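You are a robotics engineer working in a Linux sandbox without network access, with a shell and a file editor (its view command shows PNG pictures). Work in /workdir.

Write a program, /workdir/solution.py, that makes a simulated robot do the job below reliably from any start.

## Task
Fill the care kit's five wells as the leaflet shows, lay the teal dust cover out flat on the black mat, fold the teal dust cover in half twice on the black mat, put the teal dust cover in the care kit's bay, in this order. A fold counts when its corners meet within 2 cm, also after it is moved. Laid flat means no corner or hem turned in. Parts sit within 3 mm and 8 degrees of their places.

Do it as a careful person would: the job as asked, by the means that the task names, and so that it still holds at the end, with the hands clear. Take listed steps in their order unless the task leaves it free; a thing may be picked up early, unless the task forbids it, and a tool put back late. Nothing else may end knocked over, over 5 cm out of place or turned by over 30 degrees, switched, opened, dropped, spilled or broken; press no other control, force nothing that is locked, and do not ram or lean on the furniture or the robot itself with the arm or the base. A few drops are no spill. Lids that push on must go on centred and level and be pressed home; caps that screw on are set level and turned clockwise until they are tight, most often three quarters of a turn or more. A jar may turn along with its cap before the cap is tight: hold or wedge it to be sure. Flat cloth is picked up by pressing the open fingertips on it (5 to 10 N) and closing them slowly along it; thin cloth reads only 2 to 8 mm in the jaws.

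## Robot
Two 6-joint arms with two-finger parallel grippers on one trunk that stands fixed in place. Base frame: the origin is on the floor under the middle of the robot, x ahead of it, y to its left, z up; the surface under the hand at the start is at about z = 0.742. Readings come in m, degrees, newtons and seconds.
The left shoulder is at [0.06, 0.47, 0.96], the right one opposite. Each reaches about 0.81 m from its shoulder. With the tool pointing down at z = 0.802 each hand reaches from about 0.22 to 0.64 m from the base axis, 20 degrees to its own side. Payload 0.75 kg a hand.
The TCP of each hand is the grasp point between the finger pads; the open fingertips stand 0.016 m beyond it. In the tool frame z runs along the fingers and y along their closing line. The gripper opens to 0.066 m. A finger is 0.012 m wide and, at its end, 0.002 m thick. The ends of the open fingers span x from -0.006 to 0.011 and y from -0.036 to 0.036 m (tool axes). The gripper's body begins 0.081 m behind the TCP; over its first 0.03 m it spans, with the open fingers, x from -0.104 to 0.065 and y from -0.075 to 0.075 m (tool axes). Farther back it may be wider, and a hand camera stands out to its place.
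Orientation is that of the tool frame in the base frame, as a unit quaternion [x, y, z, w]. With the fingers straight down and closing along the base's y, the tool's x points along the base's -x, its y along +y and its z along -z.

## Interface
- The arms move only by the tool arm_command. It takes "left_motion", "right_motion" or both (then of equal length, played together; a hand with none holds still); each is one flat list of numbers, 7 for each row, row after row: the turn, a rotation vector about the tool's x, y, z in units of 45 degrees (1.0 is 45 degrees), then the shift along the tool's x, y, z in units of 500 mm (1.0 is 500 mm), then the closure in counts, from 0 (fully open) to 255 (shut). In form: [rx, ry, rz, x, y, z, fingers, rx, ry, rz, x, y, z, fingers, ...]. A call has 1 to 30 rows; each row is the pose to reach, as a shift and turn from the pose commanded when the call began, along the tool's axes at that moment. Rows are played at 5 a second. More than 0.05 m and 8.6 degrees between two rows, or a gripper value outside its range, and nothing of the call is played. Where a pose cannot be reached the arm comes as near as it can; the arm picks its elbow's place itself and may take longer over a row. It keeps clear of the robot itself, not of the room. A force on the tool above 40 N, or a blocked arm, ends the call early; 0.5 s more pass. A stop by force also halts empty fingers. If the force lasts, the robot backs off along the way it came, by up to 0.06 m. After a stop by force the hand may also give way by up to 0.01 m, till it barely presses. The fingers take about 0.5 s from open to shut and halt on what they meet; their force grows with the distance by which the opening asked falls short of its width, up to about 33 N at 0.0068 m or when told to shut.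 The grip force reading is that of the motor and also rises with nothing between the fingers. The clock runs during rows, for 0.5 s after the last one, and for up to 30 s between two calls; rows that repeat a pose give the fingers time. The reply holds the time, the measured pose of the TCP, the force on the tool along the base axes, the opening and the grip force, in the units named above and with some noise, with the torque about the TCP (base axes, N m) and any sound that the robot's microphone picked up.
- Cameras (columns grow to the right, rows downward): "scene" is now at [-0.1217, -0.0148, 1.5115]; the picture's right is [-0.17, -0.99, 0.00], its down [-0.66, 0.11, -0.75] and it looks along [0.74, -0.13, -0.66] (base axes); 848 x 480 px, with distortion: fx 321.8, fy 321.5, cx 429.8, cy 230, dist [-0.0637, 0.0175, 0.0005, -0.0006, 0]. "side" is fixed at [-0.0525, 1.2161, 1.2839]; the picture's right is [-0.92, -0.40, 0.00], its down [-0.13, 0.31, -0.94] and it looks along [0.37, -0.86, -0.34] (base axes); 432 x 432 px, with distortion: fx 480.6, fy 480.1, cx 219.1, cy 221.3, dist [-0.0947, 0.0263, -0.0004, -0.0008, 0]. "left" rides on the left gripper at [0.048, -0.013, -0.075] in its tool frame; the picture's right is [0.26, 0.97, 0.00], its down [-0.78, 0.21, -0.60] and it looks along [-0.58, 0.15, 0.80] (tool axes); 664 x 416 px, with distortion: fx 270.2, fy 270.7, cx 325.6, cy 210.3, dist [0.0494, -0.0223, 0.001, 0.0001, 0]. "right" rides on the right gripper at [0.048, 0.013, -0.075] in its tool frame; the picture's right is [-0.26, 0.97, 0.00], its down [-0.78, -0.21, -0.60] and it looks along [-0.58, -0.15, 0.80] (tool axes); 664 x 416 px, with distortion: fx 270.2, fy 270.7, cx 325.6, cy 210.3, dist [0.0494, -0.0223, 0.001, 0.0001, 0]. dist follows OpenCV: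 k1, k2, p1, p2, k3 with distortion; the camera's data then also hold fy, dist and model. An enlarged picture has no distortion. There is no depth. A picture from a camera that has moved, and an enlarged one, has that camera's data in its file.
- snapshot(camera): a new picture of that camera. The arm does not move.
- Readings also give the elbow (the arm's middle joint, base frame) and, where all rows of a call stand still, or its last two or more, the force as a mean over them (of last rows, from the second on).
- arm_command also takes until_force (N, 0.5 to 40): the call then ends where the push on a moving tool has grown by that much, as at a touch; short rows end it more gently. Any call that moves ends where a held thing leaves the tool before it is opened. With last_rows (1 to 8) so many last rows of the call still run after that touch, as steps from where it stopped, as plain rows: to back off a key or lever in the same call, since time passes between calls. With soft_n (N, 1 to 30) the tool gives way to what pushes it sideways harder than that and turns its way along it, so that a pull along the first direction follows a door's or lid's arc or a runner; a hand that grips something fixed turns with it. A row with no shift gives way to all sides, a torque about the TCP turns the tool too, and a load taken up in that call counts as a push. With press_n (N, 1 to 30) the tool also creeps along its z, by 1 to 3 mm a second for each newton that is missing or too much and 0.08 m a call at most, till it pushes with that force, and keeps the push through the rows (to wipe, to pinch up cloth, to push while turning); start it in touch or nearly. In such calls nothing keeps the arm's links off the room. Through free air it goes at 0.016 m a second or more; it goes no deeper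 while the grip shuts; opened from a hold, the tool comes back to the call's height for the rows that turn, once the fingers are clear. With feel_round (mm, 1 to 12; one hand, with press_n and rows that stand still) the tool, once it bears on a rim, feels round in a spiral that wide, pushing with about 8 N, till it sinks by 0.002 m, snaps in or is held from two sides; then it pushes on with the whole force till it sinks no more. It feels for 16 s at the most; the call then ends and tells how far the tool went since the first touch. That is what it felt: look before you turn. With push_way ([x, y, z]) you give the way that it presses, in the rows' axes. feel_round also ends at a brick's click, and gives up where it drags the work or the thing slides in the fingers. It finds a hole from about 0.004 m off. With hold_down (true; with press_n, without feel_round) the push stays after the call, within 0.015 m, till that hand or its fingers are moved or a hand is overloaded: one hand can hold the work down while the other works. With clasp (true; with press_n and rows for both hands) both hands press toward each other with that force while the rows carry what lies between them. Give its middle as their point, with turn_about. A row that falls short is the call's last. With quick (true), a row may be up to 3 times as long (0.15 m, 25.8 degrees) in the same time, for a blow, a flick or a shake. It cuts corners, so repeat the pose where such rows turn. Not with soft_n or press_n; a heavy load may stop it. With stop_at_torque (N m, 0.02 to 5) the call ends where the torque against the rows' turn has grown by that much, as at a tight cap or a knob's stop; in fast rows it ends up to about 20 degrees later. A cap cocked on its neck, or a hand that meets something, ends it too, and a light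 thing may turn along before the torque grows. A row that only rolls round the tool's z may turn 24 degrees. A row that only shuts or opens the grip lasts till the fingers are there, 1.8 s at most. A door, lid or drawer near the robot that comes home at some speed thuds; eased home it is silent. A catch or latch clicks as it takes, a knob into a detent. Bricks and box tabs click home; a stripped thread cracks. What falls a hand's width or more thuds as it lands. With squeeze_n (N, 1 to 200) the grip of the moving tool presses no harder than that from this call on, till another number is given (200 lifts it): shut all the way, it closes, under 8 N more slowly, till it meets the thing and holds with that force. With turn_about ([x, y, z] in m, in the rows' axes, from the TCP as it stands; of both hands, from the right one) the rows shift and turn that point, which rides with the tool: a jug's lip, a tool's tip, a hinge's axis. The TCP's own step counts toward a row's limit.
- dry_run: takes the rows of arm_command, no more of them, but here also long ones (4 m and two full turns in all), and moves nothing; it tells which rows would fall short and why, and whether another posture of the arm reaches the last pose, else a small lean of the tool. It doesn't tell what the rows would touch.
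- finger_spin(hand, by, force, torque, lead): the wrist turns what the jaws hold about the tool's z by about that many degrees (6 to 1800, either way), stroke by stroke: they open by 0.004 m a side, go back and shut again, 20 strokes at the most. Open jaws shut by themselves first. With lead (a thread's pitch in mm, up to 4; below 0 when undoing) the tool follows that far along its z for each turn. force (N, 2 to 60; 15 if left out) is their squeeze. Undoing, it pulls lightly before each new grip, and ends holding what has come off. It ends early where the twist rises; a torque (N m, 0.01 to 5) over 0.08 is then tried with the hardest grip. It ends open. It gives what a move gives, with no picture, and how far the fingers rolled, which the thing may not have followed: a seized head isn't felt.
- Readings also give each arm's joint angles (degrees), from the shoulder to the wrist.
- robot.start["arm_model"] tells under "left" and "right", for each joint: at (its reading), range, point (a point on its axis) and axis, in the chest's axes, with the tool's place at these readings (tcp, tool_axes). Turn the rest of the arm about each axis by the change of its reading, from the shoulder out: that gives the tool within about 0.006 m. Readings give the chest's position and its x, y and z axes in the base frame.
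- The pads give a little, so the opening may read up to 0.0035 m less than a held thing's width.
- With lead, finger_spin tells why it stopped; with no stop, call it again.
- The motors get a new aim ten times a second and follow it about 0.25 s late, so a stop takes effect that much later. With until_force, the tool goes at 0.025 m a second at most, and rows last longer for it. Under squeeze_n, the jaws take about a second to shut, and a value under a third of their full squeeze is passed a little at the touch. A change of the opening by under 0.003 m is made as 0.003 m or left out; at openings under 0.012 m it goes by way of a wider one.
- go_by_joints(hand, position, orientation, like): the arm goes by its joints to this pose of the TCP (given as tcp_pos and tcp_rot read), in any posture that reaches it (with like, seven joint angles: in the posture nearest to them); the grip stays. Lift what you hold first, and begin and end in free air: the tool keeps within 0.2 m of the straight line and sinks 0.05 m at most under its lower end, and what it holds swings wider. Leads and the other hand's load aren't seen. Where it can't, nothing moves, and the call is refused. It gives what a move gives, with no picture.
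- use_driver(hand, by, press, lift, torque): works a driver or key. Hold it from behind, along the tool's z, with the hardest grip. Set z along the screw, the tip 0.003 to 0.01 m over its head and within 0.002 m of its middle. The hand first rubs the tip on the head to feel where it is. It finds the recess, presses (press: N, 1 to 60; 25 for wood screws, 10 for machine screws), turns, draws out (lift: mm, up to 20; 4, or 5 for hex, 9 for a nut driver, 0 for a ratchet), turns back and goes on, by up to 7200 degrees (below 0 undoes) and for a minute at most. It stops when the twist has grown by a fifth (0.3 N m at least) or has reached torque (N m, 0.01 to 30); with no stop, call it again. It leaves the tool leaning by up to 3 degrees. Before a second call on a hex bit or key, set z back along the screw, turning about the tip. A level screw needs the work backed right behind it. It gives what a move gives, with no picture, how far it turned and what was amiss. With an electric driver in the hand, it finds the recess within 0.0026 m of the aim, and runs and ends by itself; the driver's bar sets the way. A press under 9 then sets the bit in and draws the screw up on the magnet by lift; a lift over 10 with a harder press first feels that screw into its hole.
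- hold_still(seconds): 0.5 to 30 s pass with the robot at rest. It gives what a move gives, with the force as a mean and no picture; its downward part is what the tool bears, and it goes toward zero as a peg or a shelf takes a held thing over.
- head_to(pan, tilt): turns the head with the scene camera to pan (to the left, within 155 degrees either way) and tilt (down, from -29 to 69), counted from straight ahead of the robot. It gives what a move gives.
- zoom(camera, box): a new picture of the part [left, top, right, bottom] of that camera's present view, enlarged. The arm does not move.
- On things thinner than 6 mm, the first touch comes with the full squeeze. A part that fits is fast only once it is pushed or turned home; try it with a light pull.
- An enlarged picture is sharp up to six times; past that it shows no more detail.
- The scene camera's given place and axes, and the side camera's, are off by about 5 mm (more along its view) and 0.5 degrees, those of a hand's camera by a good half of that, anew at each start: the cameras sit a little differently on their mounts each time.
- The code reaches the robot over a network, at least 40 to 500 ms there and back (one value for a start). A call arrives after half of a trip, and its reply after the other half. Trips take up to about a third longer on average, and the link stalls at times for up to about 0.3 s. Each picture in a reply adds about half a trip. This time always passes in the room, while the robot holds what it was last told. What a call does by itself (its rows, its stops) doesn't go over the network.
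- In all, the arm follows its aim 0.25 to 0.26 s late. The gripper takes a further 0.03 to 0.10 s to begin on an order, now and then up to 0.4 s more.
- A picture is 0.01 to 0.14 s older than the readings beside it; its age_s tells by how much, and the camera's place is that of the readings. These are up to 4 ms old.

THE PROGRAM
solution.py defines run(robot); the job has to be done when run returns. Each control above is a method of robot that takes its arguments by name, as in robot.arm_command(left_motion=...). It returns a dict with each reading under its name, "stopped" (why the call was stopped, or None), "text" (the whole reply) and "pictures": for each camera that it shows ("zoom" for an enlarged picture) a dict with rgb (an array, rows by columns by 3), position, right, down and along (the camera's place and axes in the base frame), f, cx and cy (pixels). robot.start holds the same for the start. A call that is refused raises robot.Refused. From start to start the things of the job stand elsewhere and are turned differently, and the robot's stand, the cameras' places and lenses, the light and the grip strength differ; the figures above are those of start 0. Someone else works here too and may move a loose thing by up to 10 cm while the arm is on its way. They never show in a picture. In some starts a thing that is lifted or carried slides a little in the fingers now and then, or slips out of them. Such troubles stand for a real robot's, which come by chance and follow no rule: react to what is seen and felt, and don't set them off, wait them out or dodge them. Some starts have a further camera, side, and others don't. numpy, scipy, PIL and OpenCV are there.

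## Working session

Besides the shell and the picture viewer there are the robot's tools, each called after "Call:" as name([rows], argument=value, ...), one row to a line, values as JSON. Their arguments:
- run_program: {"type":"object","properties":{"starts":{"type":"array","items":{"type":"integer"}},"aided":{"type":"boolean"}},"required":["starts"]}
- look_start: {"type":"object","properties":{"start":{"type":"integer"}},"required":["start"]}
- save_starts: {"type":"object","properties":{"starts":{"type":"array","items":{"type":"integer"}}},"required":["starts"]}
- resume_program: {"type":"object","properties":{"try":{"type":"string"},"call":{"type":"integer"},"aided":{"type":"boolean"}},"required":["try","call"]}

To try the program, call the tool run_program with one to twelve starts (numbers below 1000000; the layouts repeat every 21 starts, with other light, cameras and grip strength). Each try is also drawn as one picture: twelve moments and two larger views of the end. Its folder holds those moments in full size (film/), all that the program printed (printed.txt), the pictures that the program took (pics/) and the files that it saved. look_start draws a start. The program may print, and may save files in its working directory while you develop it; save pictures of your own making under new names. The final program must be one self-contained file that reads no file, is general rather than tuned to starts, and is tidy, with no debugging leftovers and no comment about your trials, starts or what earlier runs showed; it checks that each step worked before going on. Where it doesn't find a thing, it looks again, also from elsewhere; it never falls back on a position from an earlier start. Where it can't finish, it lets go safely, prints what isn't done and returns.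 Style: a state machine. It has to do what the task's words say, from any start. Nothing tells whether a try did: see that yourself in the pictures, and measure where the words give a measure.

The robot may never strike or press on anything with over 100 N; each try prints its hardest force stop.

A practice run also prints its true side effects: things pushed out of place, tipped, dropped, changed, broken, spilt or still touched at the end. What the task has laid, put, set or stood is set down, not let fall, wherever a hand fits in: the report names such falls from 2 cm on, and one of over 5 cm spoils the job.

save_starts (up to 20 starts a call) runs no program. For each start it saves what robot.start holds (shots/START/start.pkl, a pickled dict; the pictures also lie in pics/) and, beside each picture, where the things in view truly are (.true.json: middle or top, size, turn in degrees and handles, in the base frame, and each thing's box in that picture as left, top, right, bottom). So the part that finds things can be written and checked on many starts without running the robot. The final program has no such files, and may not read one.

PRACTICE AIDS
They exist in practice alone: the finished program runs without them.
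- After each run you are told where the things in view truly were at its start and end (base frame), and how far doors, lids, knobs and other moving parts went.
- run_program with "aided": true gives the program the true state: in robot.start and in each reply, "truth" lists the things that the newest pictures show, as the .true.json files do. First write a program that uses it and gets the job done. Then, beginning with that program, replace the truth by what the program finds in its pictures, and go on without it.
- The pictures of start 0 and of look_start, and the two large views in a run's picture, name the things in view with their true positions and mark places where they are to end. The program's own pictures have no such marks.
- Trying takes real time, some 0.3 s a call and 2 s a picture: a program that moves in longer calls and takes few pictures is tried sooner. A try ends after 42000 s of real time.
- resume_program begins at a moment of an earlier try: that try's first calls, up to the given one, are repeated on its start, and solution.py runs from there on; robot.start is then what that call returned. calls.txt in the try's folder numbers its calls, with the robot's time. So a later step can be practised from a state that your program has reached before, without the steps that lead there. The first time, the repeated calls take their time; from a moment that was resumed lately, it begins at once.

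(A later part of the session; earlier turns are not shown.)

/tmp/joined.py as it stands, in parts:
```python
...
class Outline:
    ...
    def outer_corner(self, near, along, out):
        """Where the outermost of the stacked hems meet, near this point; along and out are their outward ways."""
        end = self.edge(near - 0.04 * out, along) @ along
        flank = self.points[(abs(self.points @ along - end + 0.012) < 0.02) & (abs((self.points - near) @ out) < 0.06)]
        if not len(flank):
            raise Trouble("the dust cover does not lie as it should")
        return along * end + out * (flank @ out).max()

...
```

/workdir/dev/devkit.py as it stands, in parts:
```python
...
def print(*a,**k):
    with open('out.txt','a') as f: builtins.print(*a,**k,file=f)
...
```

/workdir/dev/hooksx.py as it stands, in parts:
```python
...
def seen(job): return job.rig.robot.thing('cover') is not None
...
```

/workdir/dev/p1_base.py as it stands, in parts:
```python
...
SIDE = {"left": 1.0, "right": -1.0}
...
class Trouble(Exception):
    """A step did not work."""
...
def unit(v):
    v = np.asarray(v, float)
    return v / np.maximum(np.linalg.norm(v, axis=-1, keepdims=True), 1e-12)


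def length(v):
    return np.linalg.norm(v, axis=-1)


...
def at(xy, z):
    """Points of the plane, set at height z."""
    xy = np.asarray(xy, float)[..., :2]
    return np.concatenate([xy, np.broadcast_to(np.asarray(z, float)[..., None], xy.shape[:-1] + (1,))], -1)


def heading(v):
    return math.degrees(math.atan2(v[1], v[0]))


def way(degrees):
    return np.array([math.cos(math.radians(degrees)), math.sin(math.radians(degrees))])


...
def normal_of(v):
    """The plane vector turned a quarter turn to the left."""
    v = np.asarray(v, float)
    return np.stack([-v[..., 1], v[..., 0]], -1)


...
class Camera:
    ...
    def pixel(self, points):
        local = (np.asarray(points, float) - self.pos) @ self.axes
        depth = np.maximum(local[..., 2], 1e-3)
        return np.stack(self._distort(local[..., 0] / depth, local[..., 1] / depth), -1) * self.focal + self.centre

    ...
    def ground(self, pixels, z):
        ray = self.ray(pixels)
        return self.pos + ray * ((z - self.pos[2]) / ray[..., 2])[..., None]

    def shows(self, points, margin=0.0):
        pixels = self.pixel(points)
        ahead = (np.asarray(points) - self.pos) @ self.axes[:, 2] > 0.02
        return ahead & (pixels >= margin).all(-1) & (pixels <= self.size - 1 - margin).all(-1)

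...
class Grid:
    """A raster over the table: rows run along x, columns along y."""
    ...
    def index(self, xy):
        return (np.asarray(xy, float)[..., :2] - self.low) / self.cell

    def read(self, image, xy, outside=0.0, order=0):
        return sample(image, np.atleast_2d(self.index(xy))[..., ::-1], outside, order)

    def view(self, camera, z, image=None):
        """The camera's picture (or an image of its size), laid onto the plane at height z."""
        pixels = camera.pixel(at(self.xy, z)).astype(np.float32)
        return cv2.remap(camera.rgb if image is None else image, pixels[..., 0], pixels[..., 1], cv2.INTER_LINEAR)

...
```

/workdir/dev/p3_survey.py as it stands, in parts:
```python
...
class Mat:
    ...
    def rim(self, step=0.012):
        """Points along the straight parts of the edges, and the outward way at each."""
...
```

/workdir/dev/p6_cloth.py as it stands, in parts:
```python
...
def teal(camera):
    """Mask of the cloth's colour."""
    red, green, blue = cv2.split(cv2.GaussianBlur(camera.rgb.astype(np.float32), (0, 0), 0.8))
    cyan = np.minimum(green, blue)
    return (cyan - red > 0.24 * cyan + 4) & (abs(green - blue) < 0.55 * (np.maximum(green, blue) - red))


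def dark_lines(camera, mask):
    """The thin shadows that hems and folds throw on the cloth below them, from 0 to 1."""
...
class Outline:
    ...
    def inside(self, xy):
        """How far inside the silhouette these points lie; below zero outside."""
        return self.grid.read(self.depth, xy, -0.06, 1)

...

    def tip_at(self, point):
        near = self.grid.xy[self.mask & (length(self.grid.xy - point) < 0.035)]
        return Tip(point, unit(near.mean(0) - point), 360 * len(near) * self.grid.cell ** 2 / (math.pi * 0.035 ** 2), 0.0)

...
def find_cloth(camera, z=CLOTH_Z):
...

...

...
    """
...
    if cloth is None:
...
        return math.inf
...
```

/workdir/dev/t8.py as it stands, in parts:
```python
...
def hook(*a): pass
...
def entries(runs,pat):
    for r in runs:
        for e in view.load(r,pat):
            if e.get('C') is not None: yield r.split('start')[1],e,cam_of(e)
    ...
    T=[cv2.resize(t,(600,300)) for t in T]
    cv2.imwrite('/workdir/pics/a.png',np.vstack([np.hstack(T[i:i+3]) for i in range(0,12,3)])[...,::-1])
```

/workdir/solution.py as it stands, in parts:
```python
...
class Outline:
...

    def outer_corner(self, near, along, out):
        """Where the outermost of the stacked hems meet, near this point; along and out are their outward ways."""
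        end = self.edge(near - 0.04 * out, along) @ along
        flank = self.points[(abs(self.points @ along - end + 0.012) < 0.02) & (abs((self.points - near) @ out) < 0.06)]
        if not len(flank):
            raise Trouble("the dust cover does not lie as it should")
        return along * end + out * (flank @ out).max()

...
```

```bash
cd /workdir/dev; python3 - <<'E'
s=open('p6_cloth.py').read()
a=s.index("    def outer_corner("); b=s.index("    def tip_at(")
s=s[:a]+s[b:]
s+='''

def corner_spread(camera, outs, z):
    """How far apart the packet's loose corners lie; outs are roughly their hems' outward ways.

    The lower corners show in the silhouette; the top one is where the layer within all the hems' shadows ends.
    """
    cloth = find_cloth(camera, z)
    if cloth is None:
        raise Trouble("the corners of the dust cover are not in sight")
    tip = int(np.argmax(cloth.points @ outs.sum(0)))
    rims = np.roll(cloth.points, -tip, 0)
    outward = heading(unit(rims[25] - rims[65]) + unit(rims[-25] - rims[-65]))
    near = np.vstack([rims[:50], rims[-50:]])
    corners = [near[np.argmax(near @ way(outward + aside))] for aside in (-25, 0, 25)]
    grid = Grid(corners[1] - 0.08, corners[1] + 0.08, 0.0005)
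    depth = (corners[1] - grid.xy) @ np.array([way(outward - 45), way(outward + 45)]).T
    shadows = ndimage.label(grid.view(camera, z, dark_lines(camera, teal(camera))) > 0.7, np.ones((3, 3)))[0]
    long = [k + 1 for k, box in enumerate(ndimage.find_objects(shadows)) if length(shadows[box].shape) * grid.cell > 0.012]
    room = grid.cell * ndimage.distance_transform_edt((cloth.inside(grid.xy) > 0) & ~np.isin(shadows, long))
    layers = ndimage.label((room > 0.002) & (depth.max(-1) < 0.055))[0]
    innermost = layers[(layers > 0) & (depth.min(-1) > 0.04)]
    if not len(innermost):
        return math.inf
    top = grid.xy[layers == np.bincount(innermost).argmax()]
    corners = np.array(corners + [top[np.argmax(top @ way(outward))] + 0.0035 * way(outward)])
    hook("spread", grid, layers, corners)
    return length(corners[:, None] - corners).max()
'''
open('p6_cloth.py','w').write(s)
E
cat > t9.py <<'E'
from t8 import *
import t8
runs=[d.split('/')[-1] for p in sys.argv[2:] for d in sorted(glob.glob('/workdir/runs/%s_*'%p))]; T=[]; R=[]
last={}
def hk(kind,*a): last['a']=a
t8.hook=hk
for s,e,cam in entries(runs,sys.argv[1]):
    C=e['C']; side=SIDE[e['far']]; z=.748 if e['tag']!='stackmat' else .746
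    if e['tag']=='stackmat':
        w=way(np.interp(e['mat'][0][1],[-0.18, -0.08, 0.07], [-5, -15, -37])); outs=np.array([-w,-side*normal_of(w)])
    else: outs=np.array([[0.,1],[-side,0]])
    g=corner_spread(cam,outs,z); P=length(C[:,None,:2]-C[None,:,:2]).max(); D=length(C[:,None]-C[None]).max(); R.append((g,P,D))
    grid,layers,cs=last['a']; im=grid.view(cam,z); im[layers>0]=im[layers>0]*.8+(np.array([[0,0,0],[255,0,0],[0,0,255],[255,255,0]])[1+layers[layers>0]%3]*.2)
    for p in cs: q=grid.index(p); cv2.circle(im,(int(q[1]),int(q[0])),3,(255,255,255),1)
    for p in C: q=grid.index(cam.ground(cam.pixel(p),z)); cv2.circle(im,(int(q[1]),int(q[0])),2,(255,0,0),-1)
    cv2.putText(im,'%s %.0f true %.0f/%.0f'%(s,g*1e3,P*1e3,D*1e3),(3,15),0,.55,(255,255,0),1); T.append((abs(g-P),cv2.resize(im,(300,300))))
print([tuple((np.array(r)*1e3).round().astype(int).tolist()) for r in R])
T=[t for _,t in sorted(T,key=lambda t:-t[0])][:12]; T+=[T[0]*0]*(12-len(T))
cv2.imwrite('/workdir/pics/a.png',np.vstack([np.hstack(T[i:i+4]) for i in range(0,12,4)])[...,::-1])
E
python3 t9.py stackmat 123; cp /workdir/pics/a.png /workdir/pics/b.png; python3 t9.py close 123
```

```text
[(9, 18, 24), (6, 5, 7), (8, 8, 10), (18, 22, 25), (9, 5, 10), (5, 16, 16), (11, 11, 12), (10, 14, 15), (11, 6, 14), (3, 8, 8), (11, 15, 15), (11, 9, 13)]
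[(9, 11, 14), (10, 12, 14), (10, 12, 14), (9, 13, 15), (11, 10, 12), (10, 10, 11), (9, 10, 11), (8, 9, 10), (26, 26, 27), (19, 19, 28), (14, 21, 25), (35, 42, 51), (22, 31, 32), (20, 31, 33), (13, 29, 32), (1, 17, 32), (13, 11, 13), (13, 12, 14), (12, 12, 13), (6, 12, 13), (30, 38, 38), (8, 28, 46), (4, 31, 57), (14, 30, 59), (22, 23, 23), (9, 16, 27), (8, 15, 22), (7, 14, 22), (2, 24, 24), (17, 21, 24), (23, 24, 38), (13, 23, 39), (31, 30, 31), (30, 31, 31), (15, 24, 33), (3, 18, 35), (16, 16, 16), (11, 10, 15), (13, 7, 26), (7, 2, 23), (17, 19, 19), (1, 18, 18), (11, 19, 19), (1, 13, 17), (18, 17, 20), (16, 16, 19), (4, 11, 18), (4, 6, 22)]
```

View /workdir/pics/a.png

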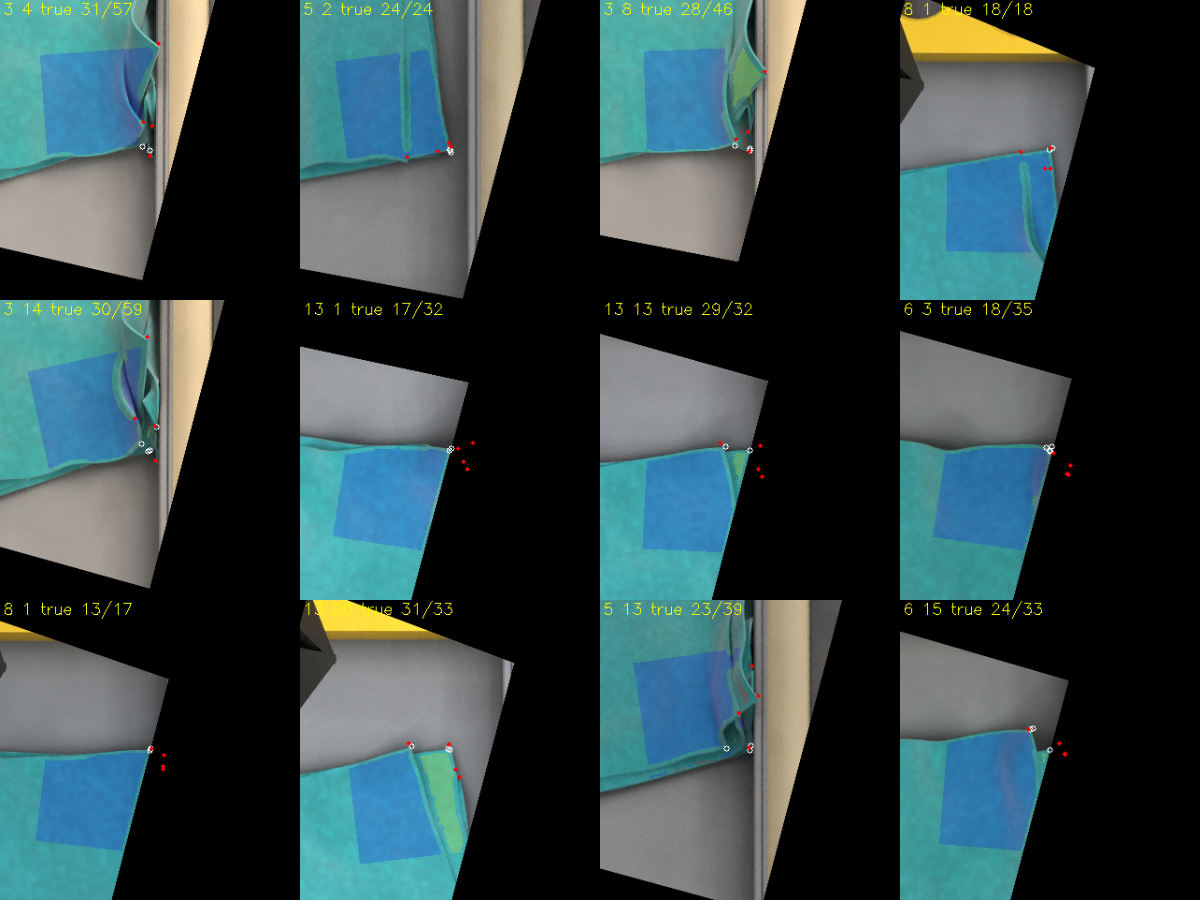

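```bash
cd /workdir/dev; python3 - <<'E'
s=open('p6_cloth.py').read()
a=s.index("    tip = int(np.argmax(cloth.points @ outs.sum(0)))")
s=s[:a]+'''    rim = np.roll(cloth.points, -int(np.argmax(cloth.points @ outs.sum(0))), 0)
    outward = heading(unit(rim[25] - rim[65]) + unit(rim[-25] - rim[-65]))
    sharp = (unit(np.roll(rim, 3, 0) - rim) * unit(np.roll(rim, -3, 0) - rim)).sum(1) > -0.6
    convex = (normal_of(np.roll(rim, -3, 0) - rim) * (np.roll(rim, 3, 0) - rim)).sum(1) > 0
    grid = Grid(rim[0] - 0.09, rim[0] + 0.09, 0.0005)
    depth = (rim[0] - grid.xy) @ np.array([way(outward - 45), way(outward + 45)]).T
    shadows = ndimage.label(grid.view(camera, z, dark_lines(camera, teal(camera))) > 0.7, np.ones((3, 3)))[0]
    long = [k + 1 for k, box in enumerate(ndimage.find_objects(shadows)) if length(shadows[box].shape) * grid.cell > 0.012]
    room = grid.cell * ndimage.distance_transform_edt((cloth.inside(grid.xy) > 0) & ~np.isin(shadows, long))
    layers = ndimage.label((room > 0.006) & (depth.max(-1) < 0.065))[0]
    innermost = layers[(layers > 0) & (depth.min(-1) > 0.05)]
    if not len(innermost):
        return math.inf
    top = grid.xy[layers == np.bincount(innermost).argmax()]
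    corners = np.vstack([rim[0], top[np.argmax(top @ way(outward))] + 0.009 * way(outward),
                         rim[sharp & convex & (length(rim - rim[0]) < 0.045) & camera.shows(at(rim, z), 12)]])
    hook("spread", grid, layers, corners)
    return length(corners[:, None] - corners).max()
'''
open('p6_cloth.py','w').write(s)
s=open('t9.py').read()
s=s.replace("    C=e['C'];","    if os.environ.get('FIRST') and s in seen: continue\n    seen.add(s); C=e['C'];").replace("last={}","last={}; seen=set(); import os")
open('t9.py','w').write(s)
E
python3 t9.py stackmat 123; cp /workdir/pics/a.png /workdir/pics/b.png; FIRST=1 python3 t9.py close 123; sed -n 296,331p p2_arm.py; sed -n 1,32p p7_pinch.py; cat p4_plan.py
```

```text
[(9, 18, 24), (6, 5, 7), (8, 8, 10), (17, 22, 25), (11, 5, 10), (10, 16, 16), (10, 11, 12), (10, 14, 15), (10, 6, 14), (5, 8, 8), (11, 15, 15), (-9223372036854775808, 9, 13)]
[(10, 11, 14), (11, 10, 12), (26, 26, 27), (23, 31, 32), (13, 11, 13), (40, 38, 38), (22, 23, 23), (23, 24, 24), (32, 30, 31), (16, 16, 16), (17, 19, 19), (18, 17, 20)]
    def jaws(self, names, opening, rows=1, **options):
        """Changes the opening over so many rows while the arms hold their aims."""
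        tracks = {name: [np.r_[self[name].aim, closure]
                         for closure in np.linspace(self[name].grip, counts(opening), rows + 1)[1:]] for name in names}
        return self.send(tracks, **options)

    def turn_head(self, pan, tilt):
        self.note(self.robot.head_to(pan=pan, tilt=tilt))
        self.wait(0.5)

    def _true_camera(self, name, picture):
        camera = Camera(picture)
        camera.name = name
        if name == "scene":
            return camera.placed(camera.axes @ self.head_turn, camera.pos + camera.axes @ self.head_shift)
        arm = self[name]
        camera.mount = arm.read_axes.T @ camera.axes, (camera.pos - arm.read_pos) @ arm.read_axes
        camera.q, camera.opening = arm.q, arm.opening
        camera.axes, camera.pos = arm.camera_pose(arm.q, camera.mount)
        return camera

    def look(self, name):
        camera = self._true_camera(name, self.robot.snapshot(camera=name)["pictures"][name])
        if name == "scene":
            self.head = camera
        return camera

    def enlarge(self, points, margin=6, view=None):
        """An enlargement that holds all these points, of a camera's present view or else of the head camera's."""
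        view = view or self.head
        pixels = view.pixel(points)
        low = np.clip(pixels.min(0) - margin, 0, view.size - 21)
        high = np.clip(pixels.max(0) + margin, low + 20, view.size - 1)
        reply = self.robot.zoom(camera=view.name, box=[int(v) for v in (*low, *high)])
        return self._true_camera(view.name, reply["pictures"]["zoom"])


# ---------------------------------------------------------------- handling the cloth

STIFFNESS = np.array([340.0, 340.0, 340.0, 100.0, 100.0, 100.0])  # N m a radian, for each joint
PRESS = 7.0
LAYER = 0.002
DECK = Block((0.0, 0.0), 0.895, half=(0.157, 0.8))  # the robot's own


class Slip(Trouble):
    """What a hand held has left it."""


class Pinch:
    """Where and how a hand pinches cloth.

    layers counts the cloth under the finger on the tool's -y and +y side; still is the side (-1 or 1) whose
    finger stays put while the other sweeps, or 0 if both move.
    """

    def __init__(self, point, azimuth, tilt, opening, layers, still=0, cost=0.0):
        self.point, self.azimuth, self.tilt, self.opening = np.array(point[:2], float), azimuth, tilt, opening
        self.layers, self.still, self.cost = layers, still, cost

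    def pose(self, rise=0.0, opening=None):
        """The tool's pose once the jaws have closed to this opening."""
        opening = max(self.opening if opening is None else opening, 2 * LAYER * max(*self.layers, 1))
        low, high = (max(LAYER * count - 0.001, 0.0006) for count in self.layers)
        bank = float(np.clip((high - low) / opening, -0.12, 0.12))
        centre = self.point + self.still * way(self.azimuth + 90) * (self.opening - opening) / 2
        level = (low + high) / 2 + self.still * (high - low - bank * opening) / 2
        level += 0.005 * abs(math.sin(math.radians(self.tilt)))

# ---------------------------------------------------------------- keeping clear of things

def box_points(low, high, step=0.025):
    """Points on the faces of a box."""
    axes = [np.linspace(a, b, max(2, round((b - a) / step) + 1)) for a, b in zip(low, high)]
    points = np.stack(np.meshgrid(*axes), -1).reshape(-1, 3)
    return points[(np.isclose(points, low) | np.isclose(points, high)).any(1)]


HAND_BOXES = np.array([[[-0.104, -0.075, -0.13], [0.065, 0.075, -0.081]],  # gripper body
                       [[0.034, -0.028, -0.09], [0.063, 0.028, -0.06]],  # hand camera
                       [[-0.04, -0.04, -0.24], [0.04, 0.04, -0.13]]])  # wrist
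BODY_POINTS = np.vstack([box_points(*box) for box in HAND_BOXES])


def finger_points(opening):
    depth = np.array([0.0, 0.008, 0.018, 0.03, 0.045, 0.06, 0.08])
    return np.vstack([np.c_[TIP[0] + sx * (0.006 + 0.2 * depth),
                            sy * (opening / 2 + outer * (0.003 + 0.4 * depth)), TIP[2] - depth]
                      for sx in (-1, 0, 1) for sy in (-1, 1) for outer in (0, 1)])


class Block:
    """Something that stands on the table: a rounded rectangle in plan, up to a height."""

    def __init__(self, centre, top, radius=0.0, half=(0.0, 0.0), turn=0.0):
        self.centre, self.top, self.radius, self.half = np.array(centre[:2], float), top, radius, np.array(half, float)
        self.axes = np.array([way(turn), way(turn + 90)])

    def aside(self, xy):
        """Distance in plan."""
        return length(np.maximum(abs((xy[..., :2] - self.centre) @ self.axes.T) - self.half, 0)) - self.radius

    def gap(self, points):
        aside, above = self.aside(points), points[..., 2] - self.top
        return np.hypot(np.maximum(aside, 0), np.maximum(above, 0)) + np.minimum(np.maximum(aside, above), 0)


class Heap(Block):
    """Crumpled cloth, within its silhouette."""

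    def __init__(self, outline):
        super().__init__(outline.centre, MAT_Z + 0.075)
        self.outline = outline

    def aside(self, xy):
        return np.maximum(-self.outline.inside(xy), length(xy[..., :2] - self.centre) - 0.25)


def least_gap(blocks, points):
    return min((float(block.gap(points).min()) for block in blocks), default=1.0)


def hand_gap(pose, opening, blocks):
    """The least distance from the hand to the blocks, and from all of it but the fingers to the mat."""
    body = pose[0] + BODY_POINTS @ pose[1].T
    fingers = pose[0] + finger_points(opening) @ pose[1].T
    return min(body[:, 2].min() - MAT_Z, least_gap(blocks, np.vstack([body, fingers])))


def forearm_gap(arm, q, blocks):
    points = arm.true_chain(q)[2]
    line = np.linspace(points[2], points[4], 8)
    return min(line[:, 2].min() - MAT_Z, least_gap(blocks, line)) - 0.045


def between_hands(first, second, opening=0.03):
    """The least distance between two hands."""
    if length(first[0] - second[0]) > 0.55:
        return 0.1
    gaps = []
    for one, two in ((first, second), (second, first)):
        local = (one[0] + np.vstack([BODY_POINTS, finger_points(opening)]) @ one[1].T - two[0]) @ two[1]
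        for low, high in HAND_BOXES:
            gaps.append(length(np.maximum(np.maximum(low - local, local - high), 0)).min())
    return min(min(gaps), length(first[0] - second[0]) - opening - 0.02)


def leaned(arm, tip, axes, stretch=0.575):
    """The pose with the fingers' ends at tip, its axes swung away from the shoulder just enough to reach there."""
    pivot = at(-normal_of(way(arm.bearing(tip))), 0.0)
    poses = [tip_pose(tip, rot(pivot * math.radians(swing)) @ axes) for swing in range(0, 112, 2)]
    stretches = np.array([arm.stretch(*pose) for pose in poses])
    return poses[int(np.argmax(stretches <= max(stretch, stretches.min())))]


def lifted(arm, pose, z):
    """The pose, raised to at least this height of the fingers' ends."""
    tip = pose[0] + pose[1] @ TIP
    return leaned(arm, at(tip, z), pose[1], max(0.585, arm.stretch(*pose))) if tip[2] < z else pose


def route(rig, goals, blocks, floors, load=None):
    """Postures that take hands up, across at the lowest clear one of these heights, and down to their goal poses.

    load holds the points, in the tool's frame, of what a hand carries.
    """
    best = None
    for floor in floors:
        try:
            rise = rig.trace({name: [lifted(rig[name], rig[name].pose, floor)] for name in goals}, 0.2, 38)
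            above = {name: rig[name].posture(*lifted(rig[name], goal, floor)) for name, goal in goals.items()}
            if any(q is None for q in above.values()):
                continue
            descent = rig.trace({name: [goal] for name, goal in goals.items()}, 0.18, 38, above)
        except Trouble:
            continue
        rows = 1 + int(max(np.max(abs(above[name] - rise[name][-1]) / np.radians([4.5, 5, 7, 8, 8, 8])) for name in goals))
        across = {name: np.linspace(rise[name][-1], above[name], rows + 1) for name in goals}
        gap = 1.0
        for k in range(rows + 1):
            poses = {name: rig[name].true_chain(across[name][k] if name in goals else rig[name].q)[:2] for name in HANDS}
            gap = min([gap, between_hands(*poses.values())] + [hand_gap(poses[name], 0.05, blocks) for name in goals])
            for name in goals if load is not None else ():
                points = poses[name][0] + load @ poses[name][1].T
                gap = min(gap, least_gap(blocks, points), points[:, 2].min() - MAT_Z)
        if best is None or gap > best[0]:
            best = gap, {name: rise[name][:-1] + list(across[name]) + descent[name][1:] for name in goals}
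        if gap > 0.018:
            break
    if best is None or best[0] < 0.005:
        raise Trouble("there is no clear way for the hand")
    return best[1]


def travel(rig, goals, blocks, opening=None, floor=0.9):
    """Takes empty hands up, across and down to their goal poses."""
    for _ in range(3):
        for name in goals:
            arm = rig[name]
            if arm.adrift:
                tip = at(arm.tip, max(arm.tip[2], floor))
                rig.move({name: [leaned(arm, tip, arm.pose[1])]})
                rig.jump(name, arm.q)
        postures = route(rig, goals, blocks, (floor, floor + 0.07, floor + 0.15))
        if rig.follow(postures, opening):
            return rig.arrive(postures)
    raise Trouble(f"the hand was stopped on its way: {rig.stopped}")/workdir/dev/t9.py:18: RuntimeWarning: invalid value encountered in cast
  print([tuple((np.array(r)*1e3).round().astype(int).tolist()) for r in R])
```

```bash
cd /workdir/dev; sed -i 's/grid.cell > 0.012\]/grid.cell > 0.018]/' p6_cloth.py; python3 t9.py stackmat 123; for d in ../runs/12[23]_*; do echo $(basename $d); grep -h "flat?\|F flat" $d/out.txt | sed 's/  */ /g' | tail -4; done | cut -c1-150 | head -70
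```

```text
[(9, 18, 24), (6, 5, 7), (8, 8, 10), (17, 22, 25), (11, 5, 10), (10, 16, 16), (10, 11, 12), (10, 14, 15), (10, 6, 14), (5, 8, 8), (11, 15, 15), (-9223372036854775808, 9, 13)]
122_start0
flat? 1.016 [ 0.015 -0.015 0.016 -0.007] [0.008 0.004 0. 0.002] [0.192 0.218]
flat? 1.014 [ 0.012 -0.017 0.013 -0.006] [0.006 0.005 0.001 0.001] [0.192 0.218]
F flat z [17, 3, 1, 1] sides [313, 312, 431, 415]
122_start10
flat? 1.036 [ 0.018 -0.013 0.021 -0.005] [ 0.001 -0.001 -0. 0.003] [0.197 0.232]
flat? 1.037 [ 0.017 -0.011 0.02 -0.003] [ 0.003 -0.002 0.003 0.003] [0.199 0.232]
F flat z [5, 15, 1, 1] sides [305, 314, 438, 429]
122_start12
flat? 0.998 [ 0.02 -0.06 0.021 -0.01 ] [ 0. -0.001 0.005 0.003] [0.176 0.266]
122_start13
flat? 1.038 [ 0.016 -0.005 0.018 -0.007] [0.002 0.007 0.001 0.001] [0.197 0.248]
flat? 1.038 [ 0.015 -0.006 0.017 -0.003] [0.002 0.006 0.001 0.002] [0.197 0.248]
F flat z [1, 1, 1, 1] sides [316, 315, 436, 426]
122_start15
flat? 1.014 [ 0.017 -0.019 0.01 -0.006] [0.003 0.004 0.007 0.004] [0.187 0.246]
flat? 1.018 [ 0.017 -0.018 0.011 -0.006] [0.003 0.005 0.005 0.004] [0.187 0.244]
F flat z [1, 1, 9, 5] sides [313, 305, 436, 411]
122_start16
flat? 1.034 [ 0.022 -0.012 0.018 -0.006] [ 0.005 0.001 -0.004 0.001] [0.178 0.224]
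flat? 1.033 [ 0.021 -0.01 0.018 -0.005] [0.004 0.003 0.002 0.002] [0.179 0.225]
F flat z [1, 7, 5, 3] sides [311, 309, 434, 428]
122_start17
flat? 1.022 [ 0.013 -0.013 0.011 -0.008] [ 0.001 -0.006 0. 0.002] [0.2 0.224]
flat? 1.023 [ 0.013 -0.012 0.01 -0.007] [ 0.001 -0.007 -0.003 0.002] [0.199 0.224]
F flat z [1, 10, 1, 11] sides [313, 309, 436, 424]
122_start18
flat? 0.99 [ 0.016 -0.026 0.007 -0.01 ] [ 0.005 0.001 -0. 0.013] [0.185 0.255]
flat? 1.011 [ 0.015 -0.024 0.017 -0.008] [0.003 0.001 0.02 0.002] [0.158 0.224]
flat? 1.019 [ 0.014 -0.021 0.017 -0.006] [ 0.003 -0.002 0.005 0.001] [0.161 0.224]
F flat z [4, 1, 6, 23] sides [299, 303, 437, 394]
122_start3
flat? 0.992 [ 0.013 -0.022 0.005 -0.008] [ 0.002 -0.005 0.001 0.009] [0.187 0.246]
flat? 0.991 [ 0.012 -0.023 0.003 -0.007] [ 0.002 -0.003 0.002 0.006] [0.191 0.246]
F flat z [3, 11, 8, 1] sides [306, 310, 435, 416]
122_start5
flat? 0.994 [ 0.006 -0.026 0.015 -0.009] [ 0.003 -0.005 0.003 0.002] [0.187 0.25 ]
flat? 1.014 [ 0.017 -0.02 0.015 -0.008] [ 0.005 0.003 -0.008 0.001] [0.181 0.223]
flat? 1.018 [ 0.016 -0.016 0.015 -0.006] [ 0.005 -0.001 0.001 0.002] [0.183 0.223]
F flat z [10, 15, 1, 5] sides [296, 311, 435, 422]
122_start6
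flat? 1.033 [ 0.015 -0.02 0.022 -0.003] [-0.001 0.001 0.002 0.004] [0.176 0.232]
flat? 1.034 [ 0.013 -0.016 0.022 -0.004] [ 0. -0.008 0.009 0.003] [0.177 0.231]
F flat z [1, 21, 1, 2] sides [302, 315, 435, 416]
122_start9
flat? 1.036 [ 0.022 -0.015 0.017 -0.006] [ 0.002 -0.002 -0.005 0.002] [0.194 0.235]
flat? 1.038 [ 0.02 -0.014 0.017 -0.004] [ 0.003 0.003 -0.004 0.002] [0.198 0.234]
F flat z [5, 6, 1, 10] sides [309, 314, 437, 422]
123_start0
flat? 1.036 [ 0.019 -0.008 0.019 -0.006] [ 0.002 -0.004 0.021 0.002] [0.178 0.224]
flat? 1.042 [ 0.021 -0.008 0.02 -0.002] [0.002 0.003 0.011 0.003] [0.179 0.225]
F flat z [3, 5, 1, 4] sides [312, 306, 435, 414]
123_start1
flat? 1.033 [ 0.016 -0.011 0.017 -0.006] [ 0.003 -0.004 0.001 0.002] [0.195 0.222]
flat? 1.031 [ 0.014 -0.01 0.016 -0.005] [ 0.003 -0.001 0.003 0.003] [0.195 0.22 ]
F flat z [1, 3, 1, 3] sides [312, 311, 434, 428]
123_start10
flat? 0.987 [ 0.004 -0.033 0.016 -0.01 ] [ 0.002 -0.012 0.002 0.005] [0.169 0.228]
flat? 1.027 [ 0.024 -0.019 0.012 -0.006] [ 0.003 -0.001 -0.005 0.002] [0.183 0.249]
flat? 1.029 [ 0.022 -0.019 0.013 -0.005] [ 0.002 -0.001 -0.006 0.002] [0.185 0.25 ]
F flat z [1, 10, 2, 15] sides [310, 303, 438, 424]
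123_start13
F flat z [5, 8, 1, 1] sides [310, 299, 434, 431]
flat? 1.035 [ 0.019 -0.011 0.018 -0.006] [0.003 0.005 0.009 0.004] [0.177 0.231]
flat? 1.034 [ 0.018 -0.011 0.018 -0.006] [0.003 0.005 0.006 0.003] [0.174 0.232]
F flat z [9, 1, 7, 1] sides [314, 293, 432, 416]
123_start15
flat? 1.001 [ 0.009 -0.022 0.015 -0.008] [ 0.001 -0.004 0.006 0.002] [0.169 0.223]
flat? 1.001 [ 0.008 -0.021 0.012 -0.006] [ 0.002 -0.004 0.007 0.001] [0.168 0.224]
F flat z [3, 5, 1, 3] sides [309, 311, 438, 413]
  print([tuple((np.array(r)*1e3).round().astype(int).tolist()) for r in R])
```

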